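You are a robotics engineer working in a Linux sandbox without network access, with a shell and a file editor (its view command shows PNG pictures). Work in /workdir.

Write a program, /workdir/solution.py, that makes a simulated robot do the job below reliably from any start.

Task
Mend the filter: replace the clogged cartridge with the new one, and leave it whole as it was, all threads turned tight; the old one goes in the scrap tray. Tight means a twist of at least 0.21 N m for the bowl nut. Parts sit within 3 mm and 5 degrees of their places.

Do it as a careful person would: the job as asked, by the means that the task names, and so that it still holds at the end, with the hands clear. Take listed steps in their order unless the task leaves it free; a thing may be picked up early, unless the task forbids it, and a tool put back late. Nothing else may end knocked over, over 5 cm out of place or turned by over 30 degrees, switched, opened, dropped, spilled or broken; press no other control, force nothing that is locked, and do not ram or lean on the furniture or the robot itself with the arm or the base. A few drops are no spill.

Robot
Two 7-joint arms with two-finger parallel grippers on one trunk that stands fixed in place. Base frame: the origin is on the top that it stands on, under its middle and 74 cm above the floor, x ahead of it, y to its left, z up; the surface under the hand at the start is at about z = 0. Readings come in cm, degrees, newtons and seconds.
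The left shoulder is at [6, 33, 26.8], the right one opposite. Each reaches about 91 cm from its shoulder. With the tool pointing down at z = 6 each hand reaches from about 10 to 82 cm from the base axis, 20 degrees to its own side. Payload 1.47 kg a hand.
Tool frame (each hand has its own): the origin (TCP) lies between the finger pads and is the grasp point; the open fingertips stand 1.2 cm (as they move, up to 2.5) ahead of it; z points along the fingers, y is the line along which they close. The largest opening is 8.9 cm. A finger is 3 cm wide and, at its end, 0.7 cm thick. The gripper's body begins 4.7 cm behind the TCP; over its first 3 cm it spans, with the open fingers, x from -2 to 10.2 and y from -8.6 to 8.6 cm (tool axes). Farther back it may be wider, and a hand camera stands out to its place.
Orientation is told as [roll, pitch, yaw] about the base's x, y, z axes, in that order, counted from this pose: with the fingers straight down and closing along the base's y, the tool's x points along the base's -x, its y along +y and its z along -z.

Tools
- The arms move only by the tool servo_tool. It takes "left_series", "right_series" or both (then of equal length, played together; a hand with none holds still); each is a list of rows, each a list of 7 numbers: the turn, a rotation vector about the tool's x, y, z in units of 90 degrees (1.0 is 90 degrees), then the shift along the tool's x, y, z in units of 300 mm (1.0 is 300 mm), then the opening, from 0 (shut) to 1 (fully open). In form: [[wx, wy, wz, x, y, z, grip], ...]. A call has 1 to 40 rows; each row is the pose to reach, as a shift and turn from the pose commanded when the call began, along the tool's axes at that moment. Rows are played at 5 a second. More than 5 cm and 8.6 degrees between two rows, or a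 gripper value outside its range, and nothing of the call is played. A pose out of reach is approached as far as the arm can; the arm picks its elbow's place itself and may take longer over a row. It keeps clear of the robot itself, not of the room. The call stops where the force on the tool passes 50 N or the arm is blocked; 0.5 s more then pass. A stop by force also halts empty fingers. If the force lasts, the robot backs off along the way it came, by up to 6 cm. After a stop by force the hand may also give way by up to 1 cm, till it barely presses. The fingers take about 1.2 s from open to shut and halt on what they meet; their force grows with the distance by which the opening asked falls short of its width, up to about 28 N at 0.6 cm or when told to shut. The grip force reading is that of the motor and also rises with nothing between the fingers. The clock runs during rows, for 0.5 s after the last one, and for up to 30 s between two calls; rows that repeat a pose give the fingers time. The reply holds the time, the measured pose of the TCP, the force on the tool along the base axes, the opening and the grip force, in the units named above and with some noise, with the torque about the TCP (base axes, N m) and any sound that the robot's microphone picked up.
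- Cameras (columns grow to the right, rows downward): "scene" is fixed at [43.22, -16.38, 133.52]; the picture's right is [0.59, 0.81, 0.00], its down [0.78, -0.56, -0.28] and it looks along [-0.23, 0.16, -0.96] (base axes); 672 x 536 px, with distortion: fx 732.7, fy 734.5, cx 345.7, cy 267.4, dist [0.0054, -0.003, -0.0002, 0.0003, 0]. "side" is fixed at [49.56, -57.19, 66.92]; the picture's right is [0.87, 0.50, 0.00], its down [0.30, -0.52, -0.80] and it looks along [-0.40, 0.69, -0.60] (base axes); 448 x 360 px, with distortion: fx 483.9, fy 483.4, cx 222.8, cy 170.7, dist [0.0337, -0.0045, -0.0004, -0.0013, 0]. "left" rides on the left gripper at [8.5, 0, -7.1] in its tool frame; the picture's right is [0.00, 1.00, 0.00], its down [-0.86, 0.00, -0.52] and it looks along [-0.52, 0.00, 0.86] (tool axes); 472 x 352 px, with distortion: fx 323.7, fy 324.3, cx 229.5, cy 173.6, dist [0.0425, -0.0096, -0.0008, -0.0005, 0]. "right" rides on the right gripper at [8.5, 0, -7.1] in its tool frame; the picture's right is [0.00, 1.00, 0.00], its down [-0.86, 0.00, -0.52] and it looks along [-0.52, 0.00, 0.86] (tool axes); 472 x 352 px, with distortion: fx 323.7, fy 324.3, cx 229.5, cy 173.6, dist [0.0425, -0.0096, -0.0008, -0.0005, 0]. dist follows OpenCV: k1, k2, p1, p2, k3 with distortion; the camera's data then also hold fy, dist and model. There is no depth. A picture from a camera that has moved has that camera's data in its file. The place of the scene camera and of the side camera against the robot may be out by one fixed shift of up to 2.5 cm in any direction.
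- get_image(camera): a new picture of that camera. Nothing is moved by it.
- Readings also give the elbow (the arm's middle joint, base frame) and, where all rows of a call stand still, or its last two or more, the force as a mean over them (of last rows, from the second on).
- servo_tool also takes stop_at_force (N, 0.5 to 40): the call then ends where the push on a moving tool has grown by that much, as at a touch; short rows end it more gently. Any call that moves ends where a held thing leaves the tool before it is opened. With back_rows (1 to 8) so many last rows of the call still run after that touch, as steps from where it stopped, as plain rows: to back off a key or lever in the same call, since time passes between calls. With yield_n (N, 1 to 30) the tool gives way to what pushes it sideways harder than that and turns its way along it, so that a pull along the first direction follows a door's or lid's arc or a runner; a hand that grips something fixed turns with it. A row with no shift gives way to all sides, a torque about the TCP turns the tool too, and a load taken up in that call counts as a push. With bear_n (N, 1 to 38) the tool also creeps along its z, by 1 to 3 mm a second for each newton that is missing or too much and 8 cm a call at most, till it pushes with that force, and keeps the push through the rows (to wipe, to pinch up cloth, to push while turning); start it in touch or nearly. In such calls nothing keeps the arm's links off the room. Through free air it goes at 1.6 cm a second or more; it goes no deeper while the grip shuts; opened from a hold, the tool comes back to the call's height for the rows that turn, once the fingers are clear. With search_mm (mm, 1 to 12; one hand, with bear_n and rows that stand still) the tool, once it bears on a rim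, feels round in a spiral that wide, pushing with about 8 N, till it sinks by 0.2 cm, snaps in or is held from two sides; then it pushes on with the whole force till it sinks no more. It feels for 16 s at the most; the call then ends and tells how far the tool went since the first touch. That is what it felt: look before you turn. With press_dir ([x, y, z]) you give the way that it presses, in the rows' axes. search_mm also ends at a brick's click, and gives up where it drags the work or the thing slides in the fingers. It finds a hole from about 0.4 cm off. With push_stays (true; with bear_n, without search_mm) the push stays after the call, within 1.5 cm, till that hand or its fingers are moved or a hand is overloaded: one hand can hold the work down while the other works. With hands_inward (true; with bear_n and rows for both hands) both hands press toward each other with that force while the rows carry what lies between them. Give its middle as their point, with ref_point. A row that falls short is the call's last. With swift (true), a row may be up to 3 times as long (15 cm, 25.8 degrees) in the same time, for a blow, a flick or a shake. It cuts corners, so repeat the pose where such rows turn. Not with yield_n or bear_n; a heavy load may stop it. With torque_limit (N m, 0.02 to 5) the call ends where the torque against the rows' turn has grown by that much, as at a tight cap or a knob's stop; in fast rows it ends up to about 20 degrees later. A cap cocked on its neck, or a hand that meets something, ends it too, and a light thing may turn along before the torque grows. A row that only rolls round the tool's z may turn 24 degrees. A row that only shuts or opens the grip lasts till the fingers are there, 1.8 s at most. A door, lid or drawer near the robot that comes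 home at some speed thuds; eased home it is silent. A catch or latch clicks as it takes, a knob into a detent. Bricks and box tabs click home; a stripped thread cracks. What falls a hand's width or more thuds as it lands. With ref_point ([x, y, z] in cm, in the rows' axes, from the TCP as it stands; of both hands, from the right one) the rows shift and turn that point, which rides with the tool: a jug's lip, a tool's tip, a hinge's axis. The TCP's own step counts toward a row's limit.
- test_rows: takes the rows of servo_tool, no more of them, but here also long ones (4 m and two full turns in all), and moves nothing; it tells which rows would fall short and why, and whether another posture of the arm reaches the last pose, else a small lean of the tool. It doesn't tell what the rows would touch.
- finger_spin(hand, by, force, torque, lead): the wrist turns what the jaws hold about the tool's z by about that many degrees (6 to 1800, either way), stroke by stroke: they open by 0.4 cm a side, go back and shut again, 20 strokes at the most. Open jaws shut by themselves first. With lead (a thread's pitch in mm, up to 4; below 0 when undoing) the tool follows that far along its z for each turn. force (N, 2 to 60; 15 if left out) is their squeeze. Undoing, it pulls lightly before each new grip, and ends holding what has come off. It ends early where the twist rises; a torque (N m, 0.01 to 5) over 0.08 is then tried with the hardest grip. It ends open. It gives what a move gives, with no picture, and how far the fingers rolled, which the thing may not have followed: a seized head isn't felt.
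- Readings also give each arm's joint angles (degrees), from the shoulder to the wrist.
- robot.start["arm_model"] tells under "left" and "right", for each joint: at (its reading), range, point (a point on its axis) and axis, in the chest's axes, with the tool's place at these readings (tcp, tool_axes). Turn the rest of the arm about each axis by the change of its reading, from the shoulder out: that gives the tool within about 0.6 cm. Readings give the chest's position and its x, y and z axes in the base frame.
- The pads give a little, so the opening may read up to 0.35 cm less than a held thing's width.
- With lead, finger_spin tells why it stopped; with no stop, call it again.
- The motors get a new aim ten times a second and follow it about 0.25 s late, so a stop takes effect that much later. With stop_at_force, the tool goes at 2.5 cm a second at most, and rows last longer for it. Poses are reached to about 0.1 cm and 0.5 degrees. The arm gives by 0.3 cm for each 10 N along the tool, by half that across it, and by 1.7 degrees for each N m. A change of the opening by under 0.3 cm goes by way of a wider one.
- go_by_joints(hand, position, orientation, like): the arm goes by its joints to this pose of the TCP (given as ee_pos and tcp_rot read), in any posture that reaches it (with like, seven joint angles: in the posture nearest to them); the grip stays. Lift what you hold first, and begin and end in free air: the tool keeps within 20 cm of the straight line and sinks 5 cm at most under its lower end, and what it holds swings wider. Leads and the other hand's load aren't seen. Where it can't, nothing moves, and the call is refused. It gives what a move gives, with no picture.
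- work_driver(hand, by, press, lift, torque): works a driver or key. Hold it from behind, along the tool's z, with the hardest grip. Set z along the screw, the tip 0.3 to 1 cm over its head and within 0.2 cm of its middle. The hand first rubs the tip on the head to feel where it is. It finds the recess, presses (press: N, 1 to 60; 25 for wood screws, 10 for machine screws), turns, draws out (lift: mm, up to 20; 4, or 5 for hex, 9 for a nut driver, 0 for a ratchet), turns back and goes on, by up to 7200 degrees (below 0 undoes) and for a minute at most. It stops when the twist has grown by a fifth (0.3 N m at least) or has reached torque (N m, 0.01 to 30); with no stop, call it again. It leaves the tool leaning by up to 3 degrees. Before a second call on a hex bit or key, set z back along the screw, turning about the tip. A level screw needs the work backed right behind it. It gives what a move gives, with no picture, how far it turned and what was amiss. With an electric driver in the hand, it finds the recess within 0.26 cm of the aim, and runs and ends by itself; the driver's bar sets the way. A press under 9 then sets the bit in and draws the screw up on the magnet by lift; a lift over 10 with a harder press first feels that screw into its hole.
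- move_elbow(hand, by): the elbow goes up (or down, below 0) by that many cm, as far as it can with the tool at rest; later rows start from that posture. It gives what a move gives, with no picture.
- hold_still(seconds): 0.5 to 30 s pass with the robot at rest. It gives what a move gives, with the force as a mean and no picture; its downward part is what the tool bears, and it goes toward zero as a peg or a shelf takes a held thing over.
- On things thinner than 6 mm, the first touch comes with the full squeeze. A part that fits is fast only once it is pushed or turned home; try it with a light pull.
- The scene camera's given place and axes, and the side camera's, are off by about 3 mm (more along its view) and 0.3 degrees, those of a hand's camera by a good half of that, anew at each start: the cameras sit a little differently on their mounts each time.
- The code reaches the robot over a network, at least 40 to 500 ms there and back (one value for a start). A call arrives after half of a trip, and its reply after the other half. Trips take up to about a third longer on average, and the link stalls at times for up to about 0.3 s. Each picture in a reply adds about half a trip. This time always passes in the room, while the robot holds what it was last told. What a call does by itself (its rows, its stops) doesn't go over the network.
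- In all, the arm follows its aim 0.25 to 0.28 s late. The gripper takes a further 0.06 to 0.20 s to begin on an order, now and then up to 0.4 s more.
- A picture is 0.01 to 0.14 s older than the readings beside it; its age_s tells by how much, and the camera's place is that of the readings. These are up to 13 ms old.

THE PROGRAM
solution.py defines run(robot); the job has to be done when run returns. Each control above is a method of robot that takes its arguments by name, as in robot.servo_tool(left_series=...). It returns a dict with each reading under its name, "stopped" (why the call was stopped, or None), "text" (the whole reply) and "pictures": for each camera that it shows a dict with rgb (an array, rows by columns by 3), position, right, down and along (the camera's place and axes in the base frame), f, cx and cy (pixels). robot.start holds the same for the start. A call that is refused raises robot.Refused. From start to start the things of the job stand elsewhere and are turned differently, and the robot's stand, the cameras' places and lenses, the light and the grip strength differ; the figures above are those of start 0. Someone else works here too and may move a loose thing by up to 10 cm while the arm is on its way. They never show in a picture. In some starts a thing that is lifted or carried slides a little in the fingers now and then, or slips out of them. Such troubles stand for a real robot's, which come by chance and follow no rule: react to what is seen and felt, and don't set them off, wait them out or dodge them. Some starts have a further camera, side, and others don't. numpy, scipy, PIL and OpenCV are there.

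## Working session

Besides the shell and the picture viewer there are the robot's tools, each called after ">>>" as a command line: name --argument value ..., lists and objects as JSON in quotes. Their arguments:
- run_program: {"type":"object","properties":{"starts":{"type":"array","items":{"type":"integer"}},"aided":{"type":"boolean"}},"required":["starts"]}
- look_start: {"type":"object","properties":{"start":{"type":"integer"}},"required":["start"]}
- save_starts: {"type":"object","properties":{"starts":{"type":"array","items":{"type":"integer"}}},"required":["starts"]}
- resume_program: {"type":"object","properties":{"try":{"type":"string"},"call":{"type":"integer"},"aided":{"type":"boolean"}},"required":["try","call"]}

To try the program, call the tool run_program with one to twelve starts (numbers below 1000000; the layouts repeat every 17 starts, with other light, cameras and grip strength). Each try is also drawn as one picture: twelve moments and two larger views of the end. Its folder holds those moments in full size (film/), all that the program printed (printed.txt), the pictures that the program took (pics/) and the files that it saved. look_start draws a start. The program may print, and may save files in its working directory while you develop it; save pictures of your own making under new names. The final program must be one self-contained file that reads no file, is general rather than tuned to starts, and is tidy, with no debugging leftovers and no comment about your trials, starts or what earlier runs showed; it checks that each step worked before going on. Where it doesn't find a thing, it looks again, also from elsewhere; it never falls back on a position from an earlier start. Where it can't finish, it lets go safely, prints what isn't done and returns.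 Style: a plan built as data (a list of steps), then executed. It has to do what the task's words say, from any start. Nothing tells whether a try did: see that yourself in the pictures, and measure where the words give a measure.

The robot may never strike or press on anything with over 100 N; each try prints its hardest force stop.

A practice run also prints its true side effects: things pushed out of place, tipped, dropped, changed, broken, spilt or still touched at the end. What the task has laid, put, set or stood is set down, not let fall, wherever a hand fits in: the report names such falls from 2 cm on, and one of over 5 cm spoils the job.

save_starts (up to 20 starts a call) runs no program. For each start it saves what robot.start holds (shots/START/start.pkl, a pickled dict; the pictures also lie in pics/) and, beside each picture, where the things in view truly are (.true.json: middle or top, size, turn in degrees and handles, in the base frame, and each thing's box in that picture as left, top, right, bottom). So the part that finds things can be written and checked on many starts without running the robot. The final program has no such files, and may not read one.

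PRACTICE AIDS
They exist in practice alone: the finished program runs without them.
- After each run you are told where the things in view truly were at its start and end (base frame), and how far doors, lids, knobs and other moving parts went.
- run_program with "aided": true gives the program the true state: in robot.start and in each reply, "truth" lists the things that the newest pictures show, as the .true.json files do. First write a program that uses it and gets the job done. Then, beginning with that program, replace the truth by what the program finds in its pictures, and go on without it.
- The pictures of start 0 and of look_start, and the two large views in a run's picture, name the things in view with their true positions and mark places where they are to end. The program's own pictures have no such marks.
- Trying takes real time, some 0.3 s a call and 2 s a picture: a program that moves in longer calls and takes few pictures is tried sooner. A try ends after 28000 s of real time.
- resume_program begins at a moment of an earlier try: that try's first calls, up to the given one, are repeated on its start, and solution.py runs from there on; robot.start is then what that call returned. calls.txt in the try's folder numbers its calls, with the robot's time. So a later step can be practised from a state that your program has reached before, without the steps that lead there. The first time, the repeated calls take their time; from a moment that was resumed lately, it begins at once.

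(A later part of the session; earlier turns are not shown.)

```bash
cd /workdir && cat parts/30_view.py parts/35_eyes.py
```

```text
# ---------------------------------------------------------------- pictures

class View:
    """A picture, the place of its camera, and how far each pixel sees before the robot is in the way."""

    def __init__(self, picture):
        self.rgb = np.asarray(picture["rgb"], np.float32)
        self.origin = np.array(picture["position"], float)
        self.axes = np.array([picture["right"], picture["down"], picture["along"]], float)
        self.focal = np.array([picture["f"], picture.get("fy", picture["f"])])
        self.middle = np.array([picture["cx"], picture["cy"]])
        self.distortion = [*picture.get("dist", []), 0, 0, 0, 0, 0][:5]
        self.free = np.pad(np.full_like(self.rgb[1:-1, 1:-1, 0], 250), 1)

    def correct(self, error):
        """Takes out the mount's error: a shift and a turn, in the camera's axes."""
        self.origin = self.origin + error[:3] @ self.axes
        self.axes = Rotation.from_rotvec(error[3:], degrees=True).as_matrix() @ self.axes

    def depth(self, points):
        return (points - self.origin) @ self.axes[2]

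    def project(self, points):
        x, y, z = np.moveaxis((points - self.origin) @ self.axes.T, -1, 0)
        x, y = x / np.maximum(z, 0.1), y / np.maximum(z, 0.1)
        k1, k2, p1, p2, k3 = self.distortion
        r2 = np.minimum(x * x + y * y, 2)
        grow = 1 + r2 * (k1 + r2 * (k2 + r2 * k3)) + np.clip(2 * (p1 * y + p2 * x), -0.1, 0.1)
        return np.stack([x * grow + p2 * r2, y * grow + p1 * r2], -1) * self.focal + self.middle

    def shows(self, points):
        return sample(self.free, self.project(points)) > np.abs(self.depth(points))

    def cover_spheres(self, spheres):
        depths = self.depth(spheres[:, :3])
        for k in np.argsort(-depths):
            centre, radius = spheres[k, :3], spheres[k, 3]
            if depths[k] > radius:
                rim = heading(np.arange(0, 360, 30)) @ tipping(UP, centre - self.origin).T
                self.cover(centre + radius * rim, depths[k] - radius / 2)

    def cover(self, corners, depth=0.0):
        hull = cv2.convexHull(np.clip(self.project(corners), -2e4, 2e4).astype(np.int32))
        cv2.fillConvexPoly(self.free, hull, depth)


def sample(image, pixels):
    """The image at a list or a table of pixels."""
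    if pixels.ndim == 2:
        return sample(image, pixels[None])[0]
    return cv2.remap(image, pixels.astype(np.float32), None, cv2.INTER_LINEAR, borderMode=cv2.BORDER_REPLICATE)


# ---------------------------------------------------------------- finding a flat thing by its colours

def pattern(patches, step, weights, slope=0.0):
    """Points, their colours, and the weights of redness, blueness and lightness.

    A patch (x range, y range, height, colour) covers those before it.
    """
    (left, right), (near, far) = patches[0][:2]
    points = np.mgrid[left:right:step, near:far:step, 0:1].reshape(3, -1).T.astype(float)
    points[:, :2] += step * np.random.default_rng(0).random((len(points), 2))
    colours = np.tile(patches[0][3], (len(points), 1))
    for xs, ys, z, colour in patches:
        inside = ((points[:, :2] > (xs[0], ys[0])) & (points[:, :2] < (xs[1], ys[1]))).all(1)
        points[inside, 2], colours[inside] = z, colour
    return points @ about("x", slope).T, colours, weights


BEIGE, STEEL, BLUE, YELLOW = (155, 150, 133), (132, 138, 140), (50, 100, 160), (175, 160, 95)
SCARLET, BLACK, GREY, WHITE = (130, 45, 40), (50, 50, 50), (100, 100, 100), (170, 167, 160)
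PLATE_PATTERN = pattern([
    ((-11, 11), (-6.5, 6.5), 0, BEIGE), ((-9.5, 9.5), (-5, 5), 0.4, STEEL), ((-8.2, 8.2), (-0.6, 0.6), 2, BLUE),
    ((-5.2, 5.2), (-0.8, 0.8), 2, YELLOW), ((-3.5, 3.5), (-2.2, 2.2), 3, BLACK),
    ((-2.2, 2.2), (-3.5, 3.5), 3, BLACK), ((-1.3, 1.3), (-1.3, 1.3), ROD_TOP, SCARLET)], 0.6, (0.3, 0.45, 0.25))
LEAFLET_PATTERN = pattern([
    ((-20.5, 19.5), (0.5, 29), 0, WHITE), ((-20, 1.5), (28, 30), 0, GREY), ((7, 20), (12.3, 13.7), 0, GREY),
    ((-19.5, -7.5), (17, 20), 0, BLACK), ((-15.6, -11.4), (18, 21.8), 0, BLACK),
    ((-6, 6), (15, 18), 0, GREY), ((-1.5, 1.5), (17, 24), 0, GREY),
    ((7.7, 19), (15, 18), 0, GREY), ((11.6, 15.3), (17, 24), 0, GREY),
    ((-15.5, -11.7), (6.4, 9.6), 0, SCARLET), ((-9.7, -7), (11.6, 13.7), 0, SCARLET),
    ((-16.5, -10.5), (0.5, 2.8), 0, GREY), ((-6, 6), (3, 6), 0, BLACK), ((-2, 2), (5, 10), 0, BLACK),
    ((7.3, 19.8), (2.7, 9.6), 0, BLACK), ((12.3, 14.7), (5, 7.4), 0, SCARLET)],
    1.4, (0.4, 0, 0.6), bearing((SHEET_RUN, SHEET_RISE)))


def tray_pattern(eye, step):
    """The tray as it shows against the top, from an eye in its own frame."""
    rims = [eye[:2] + (np.outer([-1, 1], TRAY_HALF) - eye[:2]) * eye[2] / (eye[2] - z)
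            for z in np.linspace(0, TRAY_HEIGHT, 5)]
    ground = np.array([np.min(rims, (0, 1)) - 2.5, np.max(rims, (0, 1)) + 2.5])
    return pattern([(*ground.T, 0, BEIGE)] + [(*rim.T, 0, SCARLET) for rim in rims], step, (1, 0, 0))


def is_red(view, points):
    rgb = sample(view.rgb, view.project(points))
    return (rgb[..., 0] > 1.5 * rgb[..., 1:].max(-1) + 5) & view.shows(points)


def likeness(view, model, origins, yaw):
    """How well a pattern at each of the origins correlates with the picture."""
    def traits(rgb):
        red, green, blue = np.moveaxis(np.log(rgb + 15), -1, 0)
        values = np.stack([np.tanh(3 * (red - green)), np.tanh(3 * (blue - green)), green]) * shown
        return unit(values - shown * values.sum(-1, keepdims=True) / (shown.sum(-1, keepdims=True) + 1e-3) + 1e-6)

    points, colours, weights = model
    points = origins[:, None] + points @ about("z", yaw).T
    shown = view.shows(points)
    agreement = (traits(sample(view.rgb, view.project(points))) * traits(colours[None])).sum(-1)
    return weights @ agreement * np.minimum(shown.mean(1) / 0.6, 1)


def likeness_at(view, model, site):
    return likeness(view, model, site.origin[None], site.yaw)[0]


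def match(view, model, origins, yaws):
    """The best likeness of a pattern about these origins and directions, and its site."""
    def ranked(origins, yaws):
        scores = [likeness(view, model, origins, yaw) for yaw in yaws]
        return sorted(((row.max(), Site(origins[row.argmax()], yaw)) for row, yaw in zip(scores, yaws)), key=first)

    def refined(score, site):
        for step in (1, 0.5, 0.25, 0.1):
            score, site = ranked(square(site.origin, 2 * step, step), site.yaw + 4 * step * np.arange(-2, 3))[-1]
        return score, site

    return max((refined(*found) for found in ranked(origins, yaws)[-3:]), key=first) if len(origins) else (0, None)


def find_plate(view):
    spots = square(np.zeros(3), 85, 1)
    return match(view, PLATE_PATTERN, spots[is_red(view, spots + ROD_TOP * UP)], np.arange(0, 180, 10))


def find_tray(view, plate):
    spots = square(plate.origin, 44, 2)
    spots = spots[is_red(view, spots + UP) & ~plate.covers(spots, PLATE_HALF + 3)]
    if not len(spots):
        return 0.0, None
    site = Site(np.median(spots, 0), plate.yaw)
    _, site = match(view, tray_pattern(site.to_local(view.origin), 1), spots, site.yaw + np.arange(-40, 41, 10))
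    return match(view, tray_pattern(site.to_local(view.origin), 0.5), site.origin[None], [site.yaw])


def find_leaflet(view, plate):
    spots = plate.to_base(np.mgrid[-40:41:2, 6:41:2, 0:1].reshape(3, -1).T)
    return match(view, LEAFLET_PATTERN, spots, plate.yaw + np.arange(-32, 33, 8))


# ---------------------------------------------------------------- finding a round part by its edges

def surface_at(part, eye, rays):
    """The look of what each ray meets first; all in the part's own frame."""
    inner, outer, low, high = np.array([body[:4] for body in part.bodies]).T[..., None]
    a, b = (rays[:, :2] ** 2).sum(1) + 1e-9, rays[:, :2] @ eye[:2]
    reach = []
    with np.errstate(invalid="ignore", divide="ignore"):
        root = np.sqrt(b * b - a * (eye[:2] @ eye[:2] - outer ** 2))
        for t in ((-b - root) / a, (-b + root) / a):
            z = eye[2] + t * rays[:, 2]
            reach.append(np.where((low <= z) & (z <= high), t, np.inf))
        for t in ((low - eye[2]) / rays[:, 2], (high - eye[2]) / rays[:, 2]):
            radius = np.hypot(eye[0] + t * rays[:, 0], eye[1] + t * rays[:, 1])
            reach.append(np.where((inner <= radius) & (radius <= outer), t, np.inf))
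    reach = np.min(reach, 0)
    looks = np.array([body[4] for body in part.bodies] + [GROUND])
    return looks[np.where(np.isfinite(reach.min(0)), reach.argmin(0), -1)]


def outline(part, pose, eye, count=48):
    """Edges that show from the eye: points, directions in which a tint grows across them, and that tint."""
    rot = tipping(UP, pose.axis)
    eye = rot.T @ (eye - pose.centre)
    points, tangents = [], []
    for radius, z in sorted({(r, z) for body in part.bodies for r in body[:2] for z in body[2:4] if r}):
        angles = np.linspace(0, 360, int(count * np.sqrt(radius / part.radius)), endpoint=False)
        points.append(radius * heading(angles) + z * UP)
        tangents.append(heading(angles + 90))
    for _, radius, low, high, _ in part.bodies:
        if norm(eye[:2]) > radius:
            levels = np.linspace(low, high, 2 + int(count * (high - low) / part.radius / 6 * norm(unit(eye)[:2])))[1:-1]
            spread = np.degrees(np.arccos(radius / norm(eye[:2])))
            for angle in (bearing(eye) - spread, bearing(eye) + spread):
                points.append(radius * heading(angle) + np.outer(levels, UP))
                tangents.append(np.outer(np.ones_like(levels), UP))
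    points = np.vstack(points)
    across = unit(np.cross(np.vstack(tangents), points - eye))
    step = np.subtract(*(RANKS[surface_at(part, eye, points + aside * across - eye)] for aside in (0.015, -0.015)))
    tint = np.abs(step).argmax(1)
    sign = np.sign(step[np.arange(len(step)), tint])
    shows = sign != 0
    return pose.centre + points[shows] @ rot.T, (sign[:, None] * across)[shows] @ rot.T, tint[shows]


def tints(rgb):
    """Lightness and redness. Red counts as light, so that dark parts stand out in the tray too."""
    return np.stack([rgb[..., 0], rgb[..., 0] - rgb[..., 1]])


def edges_near(view, points, across, tint, reach):
    """For each point of an outline: its pixel, its direction, and the offset and strength of the nearest edge."""
    pixels = view.project(points)
    normals = unit(view.project(points + 0.01 * across) - pixels)
    offsets = np.arange(-np.ceil(reach) - 2, np.ceil(reach) + 2.1, 0.5)
    line = pixels[:, None] + offsets[:, None] * normals[:, None]
    rgb = np.mean([sample(view.rgb, line + aside * normals[:, None, ::-1] * [1, -1]) for aside in (-1, 0, 1)], 0)
    profile = tints(rgb)[tint, np.arange(len(tint))]
    slope = gaussian_filter1d(profile, 1.6, order=1, axis=1, mode="nearest") * 2
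    strength = slope / (gaussian_filter1d(rgb[..., 0], 3, axis=1, mode="nearest") + 15)
    peaks = (slope >= np.roll(slope, 1, 1)) & (slope > np.roll(slope, -1, 1)) & (np.abs(offsets) <= reach)
    worth = np.where(peaks & (sample(view.free, line) > view.depth(points)[:, None]), np.tanh(strength / 0.15), 0)
    row, k = np.arange(len(tint)), (worth * np.exp(-(offsets / reach) ** 2))[:, 1:-1].argmax(1) + 1
    before, at, after = slope[row, k - 1], slope[row, k], slope[row, k + 1]
    trim = np.clip(0.25 * (after - before) / np.maximum(2 * at - before - after, 1e-6), -0.25, 0.25)
    return pixels, normals, offsets[k] + trim, np.clip(worth[row, k] / 0.35 - 0.3, 0, 1)


def fit(view, part, guess, slack, reach=0.5):
    """Fits a part to the picture's edges: the share of them that agrees, and the pose.

    slack tells how far the guess may be off: sideways, in height, and in degrees of its axis.
    """
    def motion(change):
        return change[:3], Rotation.from_rotvec(hinges @ change[3:], degrees=True).as_matrix()

    def misses(change):
        shift, turn = motion(change)
        return ((view.project(guess.centre + shift + own @ turn.T) - pixels) * normals).sum(1) - offsets

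    scale = view.focal[0] / max(view.depth(guess.centre), 5)
    close, slack = max(1.0, 0.05 * scale), np.repeat(slack, (2, 1, 2))
    hinges = tipping(UP, guess.axis)[:, :2]
    change, pose = np.zeros(5), guess
    for share in (1, 0.7, 0.45, 0.3, 0.2, 0.15):
        points, across, tint = outline(part, pose, view.origin)
        shown = view.shows(points)
        if shown.mean() < 0.55:
            return 0.0, guess
        span = max(reach * share * scale, 2 * close)
        pixels, normals, offsets, strength = edges_near(view, points[shown], across[shown], tint[shown], span)
        own = (points[shown] - pose.centre) @ motion(change)[1]
        for _ in range(3):
            miss = misses(change)
            slopes = np.column_stack([(misses(change + 1e-3 * step) - miss) * 1e3 for step in np.diag(slack)])
            weighed = slopes.T * strength / (1 + (2.5 * miss / span) ** 2) ** 2 / span ** 2
            change = change - slack * np.linalg.solve(weighed @ slopes + np.eye(5), weighed @ miss + change / slack)
        shift, turn = motion(change)
        pose = Pose(guess.centre + shift, turn @ guess.axis)
    agreeing = strength / (1 + (misses(change) / close) ** 4)
    return float(agreeing.sum() / max(shown.sum(), 0.85 * len(shown))), pose


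def pinned(view, part, pose, expected):
    """Size tells distance only roughly, so a fit near the expected height and axis is made anew with these given."""
    if abs(pose.centre[2] - expected.centre[2]) > 0.5 or angle_between(pose.axis, expected.axis) > 3.5:
        return pose
    ray = pose.centre - view.origin
    centre = view.origin + ray * (expected.centre[2] - view.origin[2]) / ray[2]
    return fit(view, part, Pose(centre, expected.axis), (0.5, 0.01, 0.01), 0.3)[1]


def edge_maps(view, grid):
    """For a grid of points: how well an edge of each tint and of each of 16 directions shows near each."""
    pixels = view.project(grid)
    stride = norm(pixels[0, 1] - pixels[0, 0])
    rgb = np.mean([sample(view.rgb, pixels + 0.3 * stride * np.array(corner))
                   for corner in ((1, 1), (1, -1), (-1, 1), (-1, -1))], 0)
    weight = view.shows(grid) / (cv2.blur(rgb[..., 0], (3, 3)) + 15) / 8
    directions, maps = heading(np.arange(16) * 22.5)[:, :2].T.astype(np.float32), []
    for image in tints(rgb):
        slope = np.stack([cv2.Sobel(image, -1, 0, 1), cv2.Sobel(image, -1, 1, 0)], -1) * weight[..., None]
        size = norm(slope, axis=2) + 1e-6
        facing = np.clip(4 * slope @ directions / size[..., None] - 3, 0, 1)
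        maps.append(cv2.dilate(facing * np.clip(size / 0.1 - 0.25, 0, 1)[..., None], np.ones((3, 3))))
    return np.moveaxis(np.array(maps), 3, 1).copy()


def scan(view, part, poses, half):
    """Slides a part over a square about each of the poses, which share a spot; scores and poses of the best."""
    cell = part.radius / 22 + 0.06
    spot = poses[0].centre
    travel, rim = int(np.ceil(half / cell)), int(np.hypot(part.radius, part.height / 2) * 1.8 / cell)
    steps = np.arange(-travel - rim, travel + rim + 1) * cell
    maps = edge_maps(view, spot + np.stack(np.meshgrid(steps, steps, [0], indexing="ij"), -1)[:, :, 0])
    if maps.max((2, 3)).sum() < 4:
        return []
    windows = np.lib.stride_tricks.sliding_window_view(maps, (2 * travel + 1,) * 2, axis=(2, 3))

    def cells(points):
        rays = points - view.origin
        return (view.origin + rays * (spot[2] - view.origin[2]) / rays[:, 2:] - spot)[:, :2] / cell

    found = []
    for pose in poses:
        points, across, tint = outline(part, pose, view.origin, 24)
        at = cells(points)
        along = cells(points + 0.01 * np.cross(across, unit(points - view.origin))) - at
        direction = np.round(np.arctan2(-along[:, 0], along[:, 1]) / np.pi * 8).astype(int) % 16
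        i, j = np.clip(np.round(at).astype(int) + rim, 0, 2 * rim).T
        scores = windows[tint, direction, i, j].mean(0)
        best = np.array(np.unravel_index(scores.argmax(), scores.shape))
        found.append((scores.max(), Pose(pose.centre + at_height((best - travel) * cell, 0), pose.axis)))
    return found


def colours_agree(view, part, pose):
    """Whether the picture has the part's colours there; this also tells the two cartridges apart."""
    def colour(chosen, least=3):
        return np.median(rgb[chosen], 0) if chosen.sum() > least else np.full(3, np.nan)

    reach, rot = 1.15 * np.hypot(part.radius, part.height / 2), tipping(UP, pose.axis)
    points = pose.centre + square(0, reach, reach / 25) @ tipping(UP, view.origin - pose.centre).T
    looks = surface_at(part, rot.T @ (view.origin - pose.centre), (points - view.origin) @ rot)
    looks[~view.shows(points)] = -1
    rgb = sample(view.rgb, view.project(points)) + 5
    ground, dark, red = (colour(looks == look) for look in (GROUND, DARK, RED))
    paper, dirt = (colour(looks == look, 130) for look in (PAPER, DIRT))
    light = np.fmax(ground[0], paper[0])
    if any([dark[0] > 0.78 * light, dark[0] > max(1.4 * dark[1], 0.4 * light), red[0] < 1.5 * red[1],
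            paper[0] > 1.4 * paper[2], dirt[0] < 1.1 * dirt[2]]):
        return False
    if pose.end or part == OLD:
        return True
    if part == NUT:
        return is_red(view, points)[looks == GROUND].mean() < 0.15
    upper = (points - pose.centre) @ pose.axis > 0
    return all(colour((looks == DARK) & half)[0] < 0.72 * light for half in (upper, ~upper))


# ---------------------------------------------------------------- looking

CLEARLY, FAINTLY = 0.5, 0.38    # shares of a part's edges that agree with a picture


class Eyes:
    """Takes pictures, and enters in the room what they show."""

    def __init__(self, link, room):
        self.link, self.room = link, room
        pictures = link.reading["pictures"]
        self.fixed = [camera for camera in ("scene", "side") if camera in pictures]
        self.overhead = np.array(pictures["scene"]["position"])
        along = np.array(pictures["scene"]["along"])
        self.middle = self.overhead - along * self.overhead[2] / along[2]
        self.shifts = {camera: np.zeros(3) for camera in self.fixed}
        self.mounts = {side: np.zeros(6) for side in SIDES}
        self.unaligned = set(self.fixed)
        self.mistakes = []      # parts and places where a close look did not bear out a far one

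    def view(self, camera):
        link = self.link
        view = View(link.call("get_image", camera=camera)["pictures"][camera])
        robot = np.vstack([MAST[MAST[:, 2] <= 80]] + [
            link.spheres(side)[:(BODY_LINK < 5).sum() if side == camera else None] for side in SIDES])
        if camera in self.fixed:
            view.origin += self.shifts[camera]
            view.cover_spheres(robot + [0, 0, 0, 0.8])
            return view
        view.correct(self.mounts[camera])
        view.cover_spheres(robot)
        (pos, rot), width = link.tool(camera), link.read(camera, "grip_width")
        finger = np.array([(x, width / 2 + y, z) for x in (-1.55, 1.55)
                           for y, z in ((0, fingertip(width)), (0.8, fingertip(width)), (0, -4), (4, -4))])
        for flip in MIRROR.values():
            view.cover(pos + finger * flip @ rot.T)
        return view

    def survey(self, camera, load=(), enough=CLEARLY):
        """Looks for everything in one picture; load: spheres round what the camera's hand holds."""
        room, view = self.room, self.view(camera)
        for *centre, radius in load:
            pos, rot = self.link.tool(camera)
            view.cover_spheres(np.array([[*(pos + rot @ centre), 1.25 * radius]]))
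        if not room.plate or camera in self.unaligned:
            self.note_plate(camera, view)
        if room.plate and not (room.tray and camera in self.unaligned):
            self.note_tray(view)
        if room.tray:
            if not room.leaflet or camera == "scene":
                self.note_leaflet(view)
            self.note_parts(view, enough)
        return view

    def note_plate(self, camera, view):
        """Enters the filter's plate, and makes a fixed camera agree with its known place."""
        score, site = find_plate(view)
        if score > 0.52:
            self.room.plate = self.room.plate or site
            shift = self.room.plate.origin - site.origin
            if camera in self.unaligned and norm(shift) < 5:
                self.unaligned.remove(camera)
                self.shifts[camera] += shift
                view.origin += shift

    def note_tray(self, view):
        """Enters the tray. It stands to the left of the filter, which tells the plate's two ends apart."""
        room = self.room
        score, site = find_tray(view, room.plate)
        known = room.tray and likeness_at(view, tray_pattern(room.tray.to_local(view.origin), 0.5), room.tray)
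        if score > max(0.6, (known or 0) + 0.04):
            if not room.tray and room.plate.to_local(site.origin)[0] > 0:
                room.plate.yaw += 180
            room.tray = site

    def note_leaflet(self, view):
        room = self.room
        known = likeness_at(view, LEAFLET_PATTERN, room.leaflet) if room.leaflet else 0
        if known < 0.56:
            score, site = find_leaflet(view, room.plate)
            if score > 0.56 and norm(site.origin - (room.leaflet or site).origin) < 12:
                room.leaflet = site

    def note_parts(self, view, enough):
        """Follows loose parts that were moved, and looks for the lost ones."""
        room = self.room
        for part, known in list(room.loose.items()):
            hidden = known.aloft or room.hides(known.centre, view.origin, part)
            if view.shows(square(known.centre, 2.5, 2.5)).all() and not hidden:
                pose = self.spot(view, part, known.centre, 11)
                if pose and norm(pose.centre - known.centre) > 2:
                    room.enter(part, Pose(pose.centre, pose.axis, rough=True))
        for part, place in list(room.lost.items()):
            if pose := self.spot(view, part, place, 90, enough):
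                room.enter(part, Pose(pose.centre, pose.axis, rough=True))

    def spot(self, view, part, near, radius, enough=CLEARLY):
        """Looks over the bench for a part, from a place outward; at that place a faint fit will do."""
        room = self.room
        half = max(norm(view.origin - near) / 18, 1.8)
        tiles = square(at_height(near, part.radius), radius, 2 * half)
        tiles = tiles[(room.edge_gap(tiles) > -half) & view.shows(tiles[:, None] + square(0, half, half)).any(1)]
        for tile in tiles[np.argsort(norm(tiles - near, axis=1))]:
            quality, pose = self.best_about(view, part, tile, half)
            if quality > FAINTLY - 0.03:
                quality, pose = max((quality, pose), self.best_about(view, part, pose.centre, 2), key=first)
                if quality > (FAINTLY if norm(pose.centre - near) < 2 else enough):
                    return pose
        return None

    def best_about(self, view, part, tile, half):
        """The quality and the pose of the best fit about one place: standing on either end, or lying."""
        room = self.room
        found = scan(view, part, [room.standing(part, tile, end) for end in part.ends]
                     + [room.lying(part, tile, yaw) for yaw in range(0, 180 * len(part.ends), 10)], half)
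        found = found[:len(part.ends)] + sorted(found[len(part.ends):], key=first)[-2:]
        fits = [fit(view, part, pose, (0.5, 0.15, 4)) for score, pose in found if score > 0.4]
        return max((found for found in fits if self.credible(view, part, found[1])), key=first, default=(0, None))

    def spot_perched(self, view, part):
        """Looks for a part that has fallen on the filter and stayed there."""
        place = self.room.place_of(part).centre
        guesses = [Pose(np.array([out, 0, rise]), about("y", slant) @ UP).carried(place, about("z", yaw))
                   for slant, out, rise in part.perches for yaw in range(0, 360, 8)]
        quality, pose = max((fit(view, part, guess, (0.15, 0.15, 3), 0.4) for guess in guesses), key=first)
        return pose if quality > FAINTLY else None

    def credible(self, view, part, pose):
        """Tells that a part has room there, is no picture on the leaflet, and has the right colours."""
        room, far = self.room, norm(view.origin - pose.centre) > 26
        if room.gaps(pose.centre, part) < part.radius - 1.2 or room.hides(pose.centre, view.origin, part):
            return False
        if far and sum(part == wrong and norm(pose.centre - place) < 2 for wrong, place in self.mistakes) > 1:
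            return False
        return room.edge_gap(pose.centre) > -2 and colours_agree(view, part, pose)

    def dismiss(self, part, pose):
        """Notes that a part is not where it was thought to be."""
        self.room.lose(part, pose.centre)
        if pose.rough:
            self.mistakes.append((part, pose.centre))

    def locate(self, side, part):
        """Takes a close look at a loose part; gives its pose, or None where it is gone."""
        room = self.room
        known, view = room.loose.pop(part), self.view(side)
        pose = self.spot_perched(view, part) if known.aloft else self.spot(view, part, known.centre, 4)
        if not pose:
            self.dismiss(part, known)
        elif pose.end:
            room.enter(part, pinned(view, part, pose, room.standing(part, pose.centre, pose.end)))
        else:
            room.enter(part, pinned(view, part, pose, room.lying(part, pose.centre, bearing(pose.axis))))
        return room.loose.get(part)

    def on_rod(self, side, part):
        """The height of the foot of a part that is the topmost on the rod, or None where it does not show there."""
        view, seated = self.view(side), self.room.place_of(part).centre
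        quality, pose = max((fit(view, part, Pose(seated + rise * UP, UP), (0.03, 0.5, 0.5)) for rise in (0, 0.7, 1.4)),
                            key=first)
        return max(pose.centre[2] - part.height / 2, part.seat) if quality > 0.33 else None

    def in_hand(self, side, part, hold):
        """The pose of a held part in the tool's frame, or None; it can only have slid between the fingers."""
        view, tool = self.view(side), self.link.tool(side)
        expected = hold.carried(*tool)
        fits = [fit(view, part, expected, (0.5, 0.5, 8), 0.8)]
        if fits[0][0] < 0.6:
            guesses = [Pose(hold.centre + (x, 0, z), about("y", swing) @ hold.axis).carried(*tool)
                       for x in (-0.7, 0, 0.7) for z in (0, 0.8, 1.6) for swing in (-20, 0, 20)]
            fits += [fit(view, part, guess, (0.5, 0.5, 8), 0.6) for guess in guesses]
        quality, pose = max(fits, key=lambda found: found[0] - 0.12 * norm(found[1].centre - expected.centre))
        if quality < 0.3:
            return None
        unmoved = pinned(view, part, pose, expected)
        hold = (unmoved if norm(unmoved.centre - expected.centre) < 0.25 else pose).seen_from(*tool)
        return Pose(hold.centre * [1, 0, 1], unit(hold.axis * ([0, 1, 0] if is_endwise(hold) else [1, 0, 1])))

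    def measure_nut(self, side, views):
        """Finds the filter's axis by its nut; views from several sides also give the camera's mounting error."""
        room, seen = self.room, []
        place = room.place_of(NUT)
        for view in views:
            for _, guess in scan(view, NUT, [place], 4):
                quality, pose = fit(view, NUT, guess, (1, 1, 0.1), 0.8)
                if quality > 0.6:
                    seen.append((view, view.axes @ (pose.centre - view.origin)))
        if len(seen) < 0.6 * len(views):
            raise Setback("the hand's camera does not show the bowl nut")

        def misses(unknown):
            turn, nut, rows = Rotation.from_rotvec(unknown[3:6], degrees=True), place.centre + [*unknown[6:], 0], []
            for view, point in seen:
                expected = turn.apply(view.axes @ (nut - view.origin) - unknown[:3])
                rows += [*(unit(expected) - unit(point)) * norm(point) / 0.01, (norm(expected) - norm(point)) / 0.08]
            return np.r_[rows, unknown[:6] / [0.2, 0.2, 0.4, 0.2, 0.2, 0.2]]

        solved = least_squares(misses, np.zeros(8), loss="soft_l1").x
        shift = at_height(solved[6:], 0)
        self.mounts[side] += solved[:6]
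        room.shift(shift)
        for camera in self.fixed:
            self.shifts[camera] += shift
```

```bash
cd /workdir && cat parts/40_arm.py parts/45_holds.py
```

```text
# ---------------------------------------------------------------- planning and moving an arm

# Gaps are told for: the robot to itself, the arm to the room, the hand to things, the hand to the top.
LEAST_GAPS = np.array([1.6, 1.5, 0.0, -0.3])
TRAVEL_GAPS = np.array([3.3, 3.0, 2.0, 7.0])
EASY_GAPS = np.array([4.5, 4.5, 2.0, -0.3])
LONGEST_SWING = np.array([30, 30, 30, 30, 30, 30, 90])


@dataclass
class Stance:
    """A way of the arm to pass through a few tool poses that lie close together."""
    cost: float
    poses: list
    joints: np.ndarray


class Link:
    """The line to the robot, with its latest readings."""

    def __init__(self, robot):
        self.robot, self.reading = robot, dict(robot.start)

    def call(self, control, **arguments):
        try:
            reply = getattr(self.robot, control)(**arguments)
        except self.robot.Refused as refusal:
            raise Refusal(f"{control} was refused: {refusal}") from None
        self.reading.update(reply)
        return reply

    def read(self, side, name):
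        return np.array(self.reading[f"{side}_{name}"], float)

    def tool(self, side):
        turn = Rotation.from_euler("xyz", self.read(side, "tcp_rot"), degrees=True)
        return self.read(side, "ee_pos"), turn.as_matrix() @ DOWNWARD

    def spheres(self, side):
        centres, radii, _ = body_spheres(side, self.read(side, "joint angles"), self.read(side, "grip_width"))
        return np.c_[centres[0], radii]


class Arm:
    def __init__(self, link, room, side):
        self.link, self.room, self.side = link, room, side
        self.other_side = SIDES[1 - SIDES.index(side)]
        self.aim = self.pos, self.rot
        self.opening = min(self.width, FULL_OPENING)
        self.held = self.hold = None    # the part in the fingers, and its pose in the tool's frame
        self.span = 0.0                 # the opening at which it was gripped
        self.home = None                # its stance over the nut, if it is the arm that works at the filter
        self.dead_ends = []             # postures that have led to nothing since its last grip
        self.random = np.random.default_rng(0)

    pos = property(lambda self: self.link.read(self.side, "ee_pos"))
    rot = property(lambda self: self.link.tool(self.side)[1])
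    joints = property(lambda self: self.link.read(self.side, "joint angles"))
    width = property(lambda self: float(self.link.read(self.side, "grip_width")))
    twist = property(lambda self: self.link.read(self.side, "ft_torque")[2])

    def load(self):
        """Spheres round the held part, in the tool's frame."""
        if not self.held:
            return []
        reach = max(self.held.height / 2 - 0.8 * self.held.radius, 0)
        return [(*(self.hold.centre + s * reach * self.hold.axis), 1.1 * self.held.radius) for s in (-1, 1)]

    def pose_for(self, rest):
        """The tool's pose, turned the least from its aim, that gives the held part this pose."""
        rot = self.aim[1]
        rot = tipping(rot @ self.hold.axis, rest.axis) @ rot
        return rest.centre - rot @ self.hold.centre, rot

    def gaps(self, joints, width, load=(), ignore=None, alone=False):
        """The four gaps of each posture; alone counts only the column of the other arm."""
        centres, radii, links = body_spheres(self.side, joints, width, load)
        other = self.link.spheres(self.other_side)
        other = np.vstack([other[:(BODY_LINK < 2).sum()] if alone else other, MAST])
        own = own_gap(centres, radii, links)
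        centres, radii, hand = centres[:, links >= 2], radii[links >= 2], links[links >= 2] == TOOL
        room, top = self.room.gaps(centres, ignore) - radii, centres[..., 2] - radii
        return np.column_stack([np.minimum(own, sphere_gaps(centres, radii, other).min(1) + 0.5),
                                np.minimum(room, top)[:, ~hand].min(1),
                                room[:, hand].min(1), top[:, hand].min(1)])

    def stance(self, choices, width, ignore=None, spin=0):
        """The easiest of the choices (lists of tool poses), with room to roll both ways by spin; or None."""
        if not choices:
            return None
        joints = np.concatenate([np.stack([postures(self.side, *pose) for pose in poses], 1) for poses in choices])
        choice = np.repeat(np.arange(len(choices)), len(joints) // len(choices))
        if spin:
            rolls = np.outer(np.linspace(-spin, spin, 6), np.eye(7)[6])
            joints = np.concatenate([joints, joints[:, -1:] + rolls], 1)
        slack = joint_slack(joints).min(1)
        fit = (slack > 6).all(1) & (np.ptp(joints[..., :6], axis=1) < 90).all(1)
        joints, choice, slack = joints[fit], choice[fit], slack[fit]
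        if not len(joints):
            return None
        elbow_axis = link_frames(self.side, joints[:, -1])[0][:, 3, 2, 1]
        cost = (4 * elbow_axis ** 2 + 1.5 * (1 - np.cos(np.radians(joints[:, -1, [2, 4]]))).sum(1)
                + (np.maximum(1 - slack / [30, 25, 30, 15, 30, 25, 70], 0) ** 2).sum(1) * 4
                + norm(joints[:, 0] - self.joints, axis=1) / 250)
        if self.held or self.home:
            haul = joints[:, 0] - (self.joints if self.held else self.home.joints[0])
            cost += np.maximum(norm(haul[:, :6], axis=1) - 50, 0) / 35
        for dead_end in self.dead_ends:
            cost += 5 * (np.abs(joints[:, 0] - dead_end).max(1) < 30)
        best = None
        for batch in np.array_split(np.argsort(cost), 1 + len(cost) // 50):
            if best and cost[batch[0]] >= best.cost:
                break
            gaps = self.gaps(joints[batch].reshape(-1, 7), width, (), ignore, alone=True)
            gaps = gaps.reshape(len(batch), -1, 4).min(1)
            total = cost[batch] + np.maximum(EASY_GAPS - gaps, 0) ** 2 @ [0.6, 0.2, 1.0, 0]
            total[(gaps < LEAST_GAPS).any(1)] = np.inf
            k = total.argmin()
            if total[k] < (best.cost if best else np.inf):
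                best = Stance(total[k], choices[choice[batch[k]]], joints[batch[k]])
        return best

    def waypoints(self, start, goal):
        """Postures for a route to pass through: over its ends, between them, and scattered."""
        rng, nodes = self.random, []
        for share in (0, 0.25, 0.5, 0.75, 1):
            between = start + share * (goal - start)
            pos, rot = tool_pose(self.side, between)
            outward = unit(at_height(pos - SHOULDER * MIRROR[self.side], 0))
            for rise in (0, 3, 6, 10, 15, 21, 28, 36):
                for out in (0, 6, 14):
                    found = postures(self.side, pos + rise * UP + out * outward, rot, 5)
                    away = np.nan_to_num(norm(found - between, axis=1), nan=np.inf)
                    if away.min() < np.inf and rise + out:
                        nodes += [np.r_[found[away.argmin(), :6], roll] for roll in {start[6], goal[6], between[6]}]
        for spread in (15, 30, 50):
            nodes += list(start + rng.random((120, 7)) * (goal - start) + rng.normal(0, spread, (120, 7)))
        nodes = np.vstack(nodes + [end + rng.normal(0, 14, (40, 7)) for end in (start, goal)])
        return nodes[(joint_slack(nodes) > 5).all(1)]

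    def route(self, goal, care=1.0):
        """Postures that lead to the goal along clear straight lines in joint space; or None."""
        start, load = self.joints, self.load()
        ends = np.array([start, goal])
        end_gaps = self.gaps(ends, self.width, load)
        upright = max(2 * (1 - care), link_frames(self.side, ends)[0][:, TOOL, 2, 2].max() + 0.15)

        def clear(joints):
            away = cdist(joints, ends, "chebyshev")[..., None]
            need = np.minimum(care * TRAVEL_GAPS, (end_gaps - 0.4 + 0.03 * care * away).min(1))
            level = link_frames(self.side, joints)[0][:, TOOL, 2, 2] < upright
            return (self.gaps(joints, self.width, load) >= need).all(1) & level

        def passable(a, b):
            line = np.linspace(a, b, 3 + int(np.abs(b - a).max() / 2))
            return clear(line[2::5]).all() and clear(line).all()

        if passable(start, goal):
            return [start, goal]
        nodes = self.waypoints(start, goal)
        nodes = np.vstack([ends, nodes[clear(nodes)]])
        lengths = cdist(nodes, nodes, w=[1, 1.5, 0.7, 1, 0.5, 0.5, 0.2])
        queue, parent = [(0.0, 0.0, 0, 0)], {}
        for _ in range(20000):
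            if not queue or 1 in parent:
                break
            _, length, node, before = heapq.heappop(queue)
            if node in parent or (node and not passable(nodes[before], nodes[node])):
                continue
            parent[node] = before
            for k in set(range(len(nodes))) - set(parent):
                so_far = length + lengths[node, k] + 5
                heapq.heappush(queue, (so_far + 1.3 * lengths[k, 1], so_far, k, node))
        if 1 not in parent:
            return None
        path = [1]
        while path[-1]:
            path.append(parent[path[-1]])
        return list(nodes[path[::-1]])

    def follow(self, path):
        """Goes along a route in short pieces, which leave the robot no room for detours of its own."""
        for start, goal in zip(path, path[1:]):
            stops = np.linspace(start, goal, 2 + int((np.abs(goal - start) / LONGEST_SWING).max()))
            for a, b in zip(stops, stops[1:]):
                self.swing(a, b)

    def swing(self, start, goal):
        pos, rot = tool_pose(self.side, goal)
        angles = Rotation.from_matrix(rot @ DOWNWARD).as_euler("xyz", degrees=True)
        try:
            stopped = self.moved(self.link.call("go_by_joints", hand=self.side, position=pos.tolist(),
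                                                orientation=angles.tolist(), like=goal.tolist()), pos, rot)
        except Refusal:
            if np.abs(goal - start).max() > 8:
                return self.follow([start, (start + goal) / 2, goal])
            stopped = self.line(pos, rot)
        if stopped:
            raise Setback(f"the {self.side} arm was stopped on its way")

    def moved(self, reply, pos, rot):
        """Keeps track of the aim and the held part after a move; tells whether it was stopped."""
        short = "out of reach" in reply["text"]
        self.aim = (self.pos, self.rot) if reply["stopped"] or short else (pos, rot)
        if self.held and (self.width < self.span - 0.5 or self.link.read(self.side, "finger_force") < 5):
            part, self.held = self.held, None
            self.room.lose(part, self.pos + self.rot @ self.hold.centre)
            raise Setback(f"the {part.name} slipped out of the fingers")
        if short and norm(self.pos - pos) > 0.3:
            raise NoWay(f"the {self.side} arm fell short")
        return bool(reply["stopped"])

    def play(self, poses, **options):
        """Plays tool poses (position, rotation, opening) as rows; tells whether they were stopped."""
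        pos, rot = self.aim
        rows = [[*(Rotation.from_matrix(rot.T @ r).as_rotvec(degrees=True) / 90).tolist(),
                 *(rot.T @ (p - pos) / 30).tolist(), float(opening / FULL_OPENING)] for p, r, opening in poses]
        reply = self.link.call("servo_tool", **{f"{self.side}_series": rows}, **options)
        self.opening = poses[-1][2]
        return self.moved(reply, *poses[-1][:2])

    def line(self, pos, rot=None, step=2.0, turn=6.0, **options):
        """Moves the tool straight to a pose, by so much a row; tells whether it was stopped."""
        start, start_rot = self.aim
        swing = Rotation.from_matrix(start_rot.T @ (start_rot if rot is None else rot)).as_rotvec()
        count = int(np.clip(np.ceil(max(norm(pos - start) / step, np.degrees(norm(swing)) / turn)), 1, 40))
        return self.play([(start + (pos - start) * share, start_rot @ Rotation.from_rotvec(swing * share).as_matrix(),
                           self.opening) for share in np.arange(1, count + 1) / count], **options)

    def shift(self, by, **options):
        return self.line(self.aim[0] + by, **options)

    def trim(self):
        """Takes out the little by which the tool, in free air, stands beside its aim."""
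        pos, rot = self.aim
        if 0.06 < norm(self.pos - pos) < 0.5 and not self.line(2 * pos - self.pos):
            self.aim = pos, rot

    def feel_in(self):
        """Lets a held part that stands on the rod's tip feel round for its hole."""
        self.play([(*self.aim, self.opening)] * 3, search_mm=4, bear_n=6)
        self.aim = self.pos, self.aim[1]

    def open_to(self, opening):
        if opening:
            self.held = None
        self.play([(*self.aim, opening)])


# ---------------------------------------------------------------- ways to hold a part

LEANS = np.array(sorted(range(-35, 61, 5), key=abs))    # of the tool from upright; above 0 its camera rises
FINGER_WIDTH = 3.0
HOVER = 7.0
CAMERA, CAMERA_VIEW = np.array([8.5, 0, -7.1]), np.array([-0.52, 0, 0.86])


def leaning(yaw, lean):
    return pointing_down(yaw) @ about("y", lean)


def square_hold(part, end=1):
    return Pose(part.grip * UP, -end * UP)


def flat_hold(part):
    return Pose((fingertip(2 * part.radius) - 1) * UP, heading(0))


def endwise_hold(part):
    return Pose((fingertip(part.height) - 0.6) * UP, heading(90))


def slanted_hold(part, lean, end=1):
    """A hold in which the fingers stay over the top both when the part stands and when it lies."""
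    sine, cosine = np.abs(heading(lean)[1::-1])
    inset = np.clip((part.height / 2 - 0.6) / sine, FINGER_WIDTH - (part.radius - 0.2) / cosine, FINGER_WIDTH / 2)
    entry = np.array([np.sign(lean) * (inset - FINGER_WIDTH / 2), 0, fingertip(2 * part.radius)])
    upward = about("y", -lean) @ -UP
    return Pose(entry + min(part.height / 2 - 0.25 - inset * sine, 1.2) * upward, end * upward)


def holds_for(part, pose):
    """Groups of holds for a loose part; those that bring it nearer to standing upright come first."""
    def slanted(end, *leans):
        return [slanted_hold(part, lean, end) for lean in leans]

    if pose.end == 1:
        return [[square_hold(part)], slanted(1, 35, -30, 55)]
    if pose.end == -1:
        turning = slanted(-1, 60) if part == NUT else slanted(-1, 57, -33)
        return [turning, [square_hold(part, -1), *slanted(-1, 35, -25)]]
    moving = [[flat_hold(part)], slanted(-1, 57, -33) + [endwise_hold(part)]]
    return moving if part == OLD else [slanted(1, 57, -33), *moving]


def is_endwise(hold):
    return abs(hold.axis[1]) > 0.7


def grip_width(part, hold):
    return part.height if is_endwise(hold) else 2 * part.radius


def opening_for(part, hold=None):
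    return grip_width(part, hold or square_hold(part)) + 2.1


def is_square(hold):
    return angle_between(hold.axis, -UP) < 15 and abs(hold.centre[0]) < 1.1


def tool_poses(hold, pose, step=15):
    """Poses of the tool, with the fingers closing level, that give a held part this pose."""
    rots = []
    for yaw in range(0, 360, step):
        leaned = leaning(yaw, np.array([0, 25, -25, 45]) if is_endwise(hold) else LEANS)
        cosines = (leaned @ hold.axis @ pose.axis).round(3)
        rots += [*leaned[cosines >= max(cosines.max(), heading(12)[0])][:4 if is_endwise(hold) else 1]]
    rots = [tipping(rot @ hold.axis, pose.axis) @ rot for rot in rots]
    return [(pose.centre - rot @ hold.centre, rot) for rot in rots]


def reaching(poses):
    """Choices for a stance that takes a part: drawn back and raised, lifted, and at one of the poses."""
    return [[(at_height(pos - HOVER * rot[:, 2], pos[2] + HOVER), rot), (pos + HOVER * UP, rot), (pos, rot)]
            for pos, rot in poses]


def lowering(poses):
    """Choices for a stance that puts a part down: lifted, drawn back and raised, and at one of the poses."""
    return [[lifted, back, at] for back, lifted, at in reaching(poses)]


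def over_rod(part):
    """The TCP's height where a held part is well clear of the rod."""
    return ROD_TOP + 2.5 + part.height / 2 + part.grip


def along_rod(part, hold, place):
    """Choices for a stance at the filter: clear of the rod, and with the part in its place."""
    return [[(at_height(pos, over_rod(part)), rot), (pos, rot)] for pos, rot in tool_poses(hold, place, 10)]


def looking_at(point, distance):
    """Poses of the tool in which its camera looks down at a point."""
    rots = [leaning(yaw, lean) for yaw in range(0, 360, 20) for lean in (0, 30 if distance > 25 else -15)]
    return [(point - rot @ (CAMERA + distance * CAMERA_VIEW), rot) for rot in rots]
```

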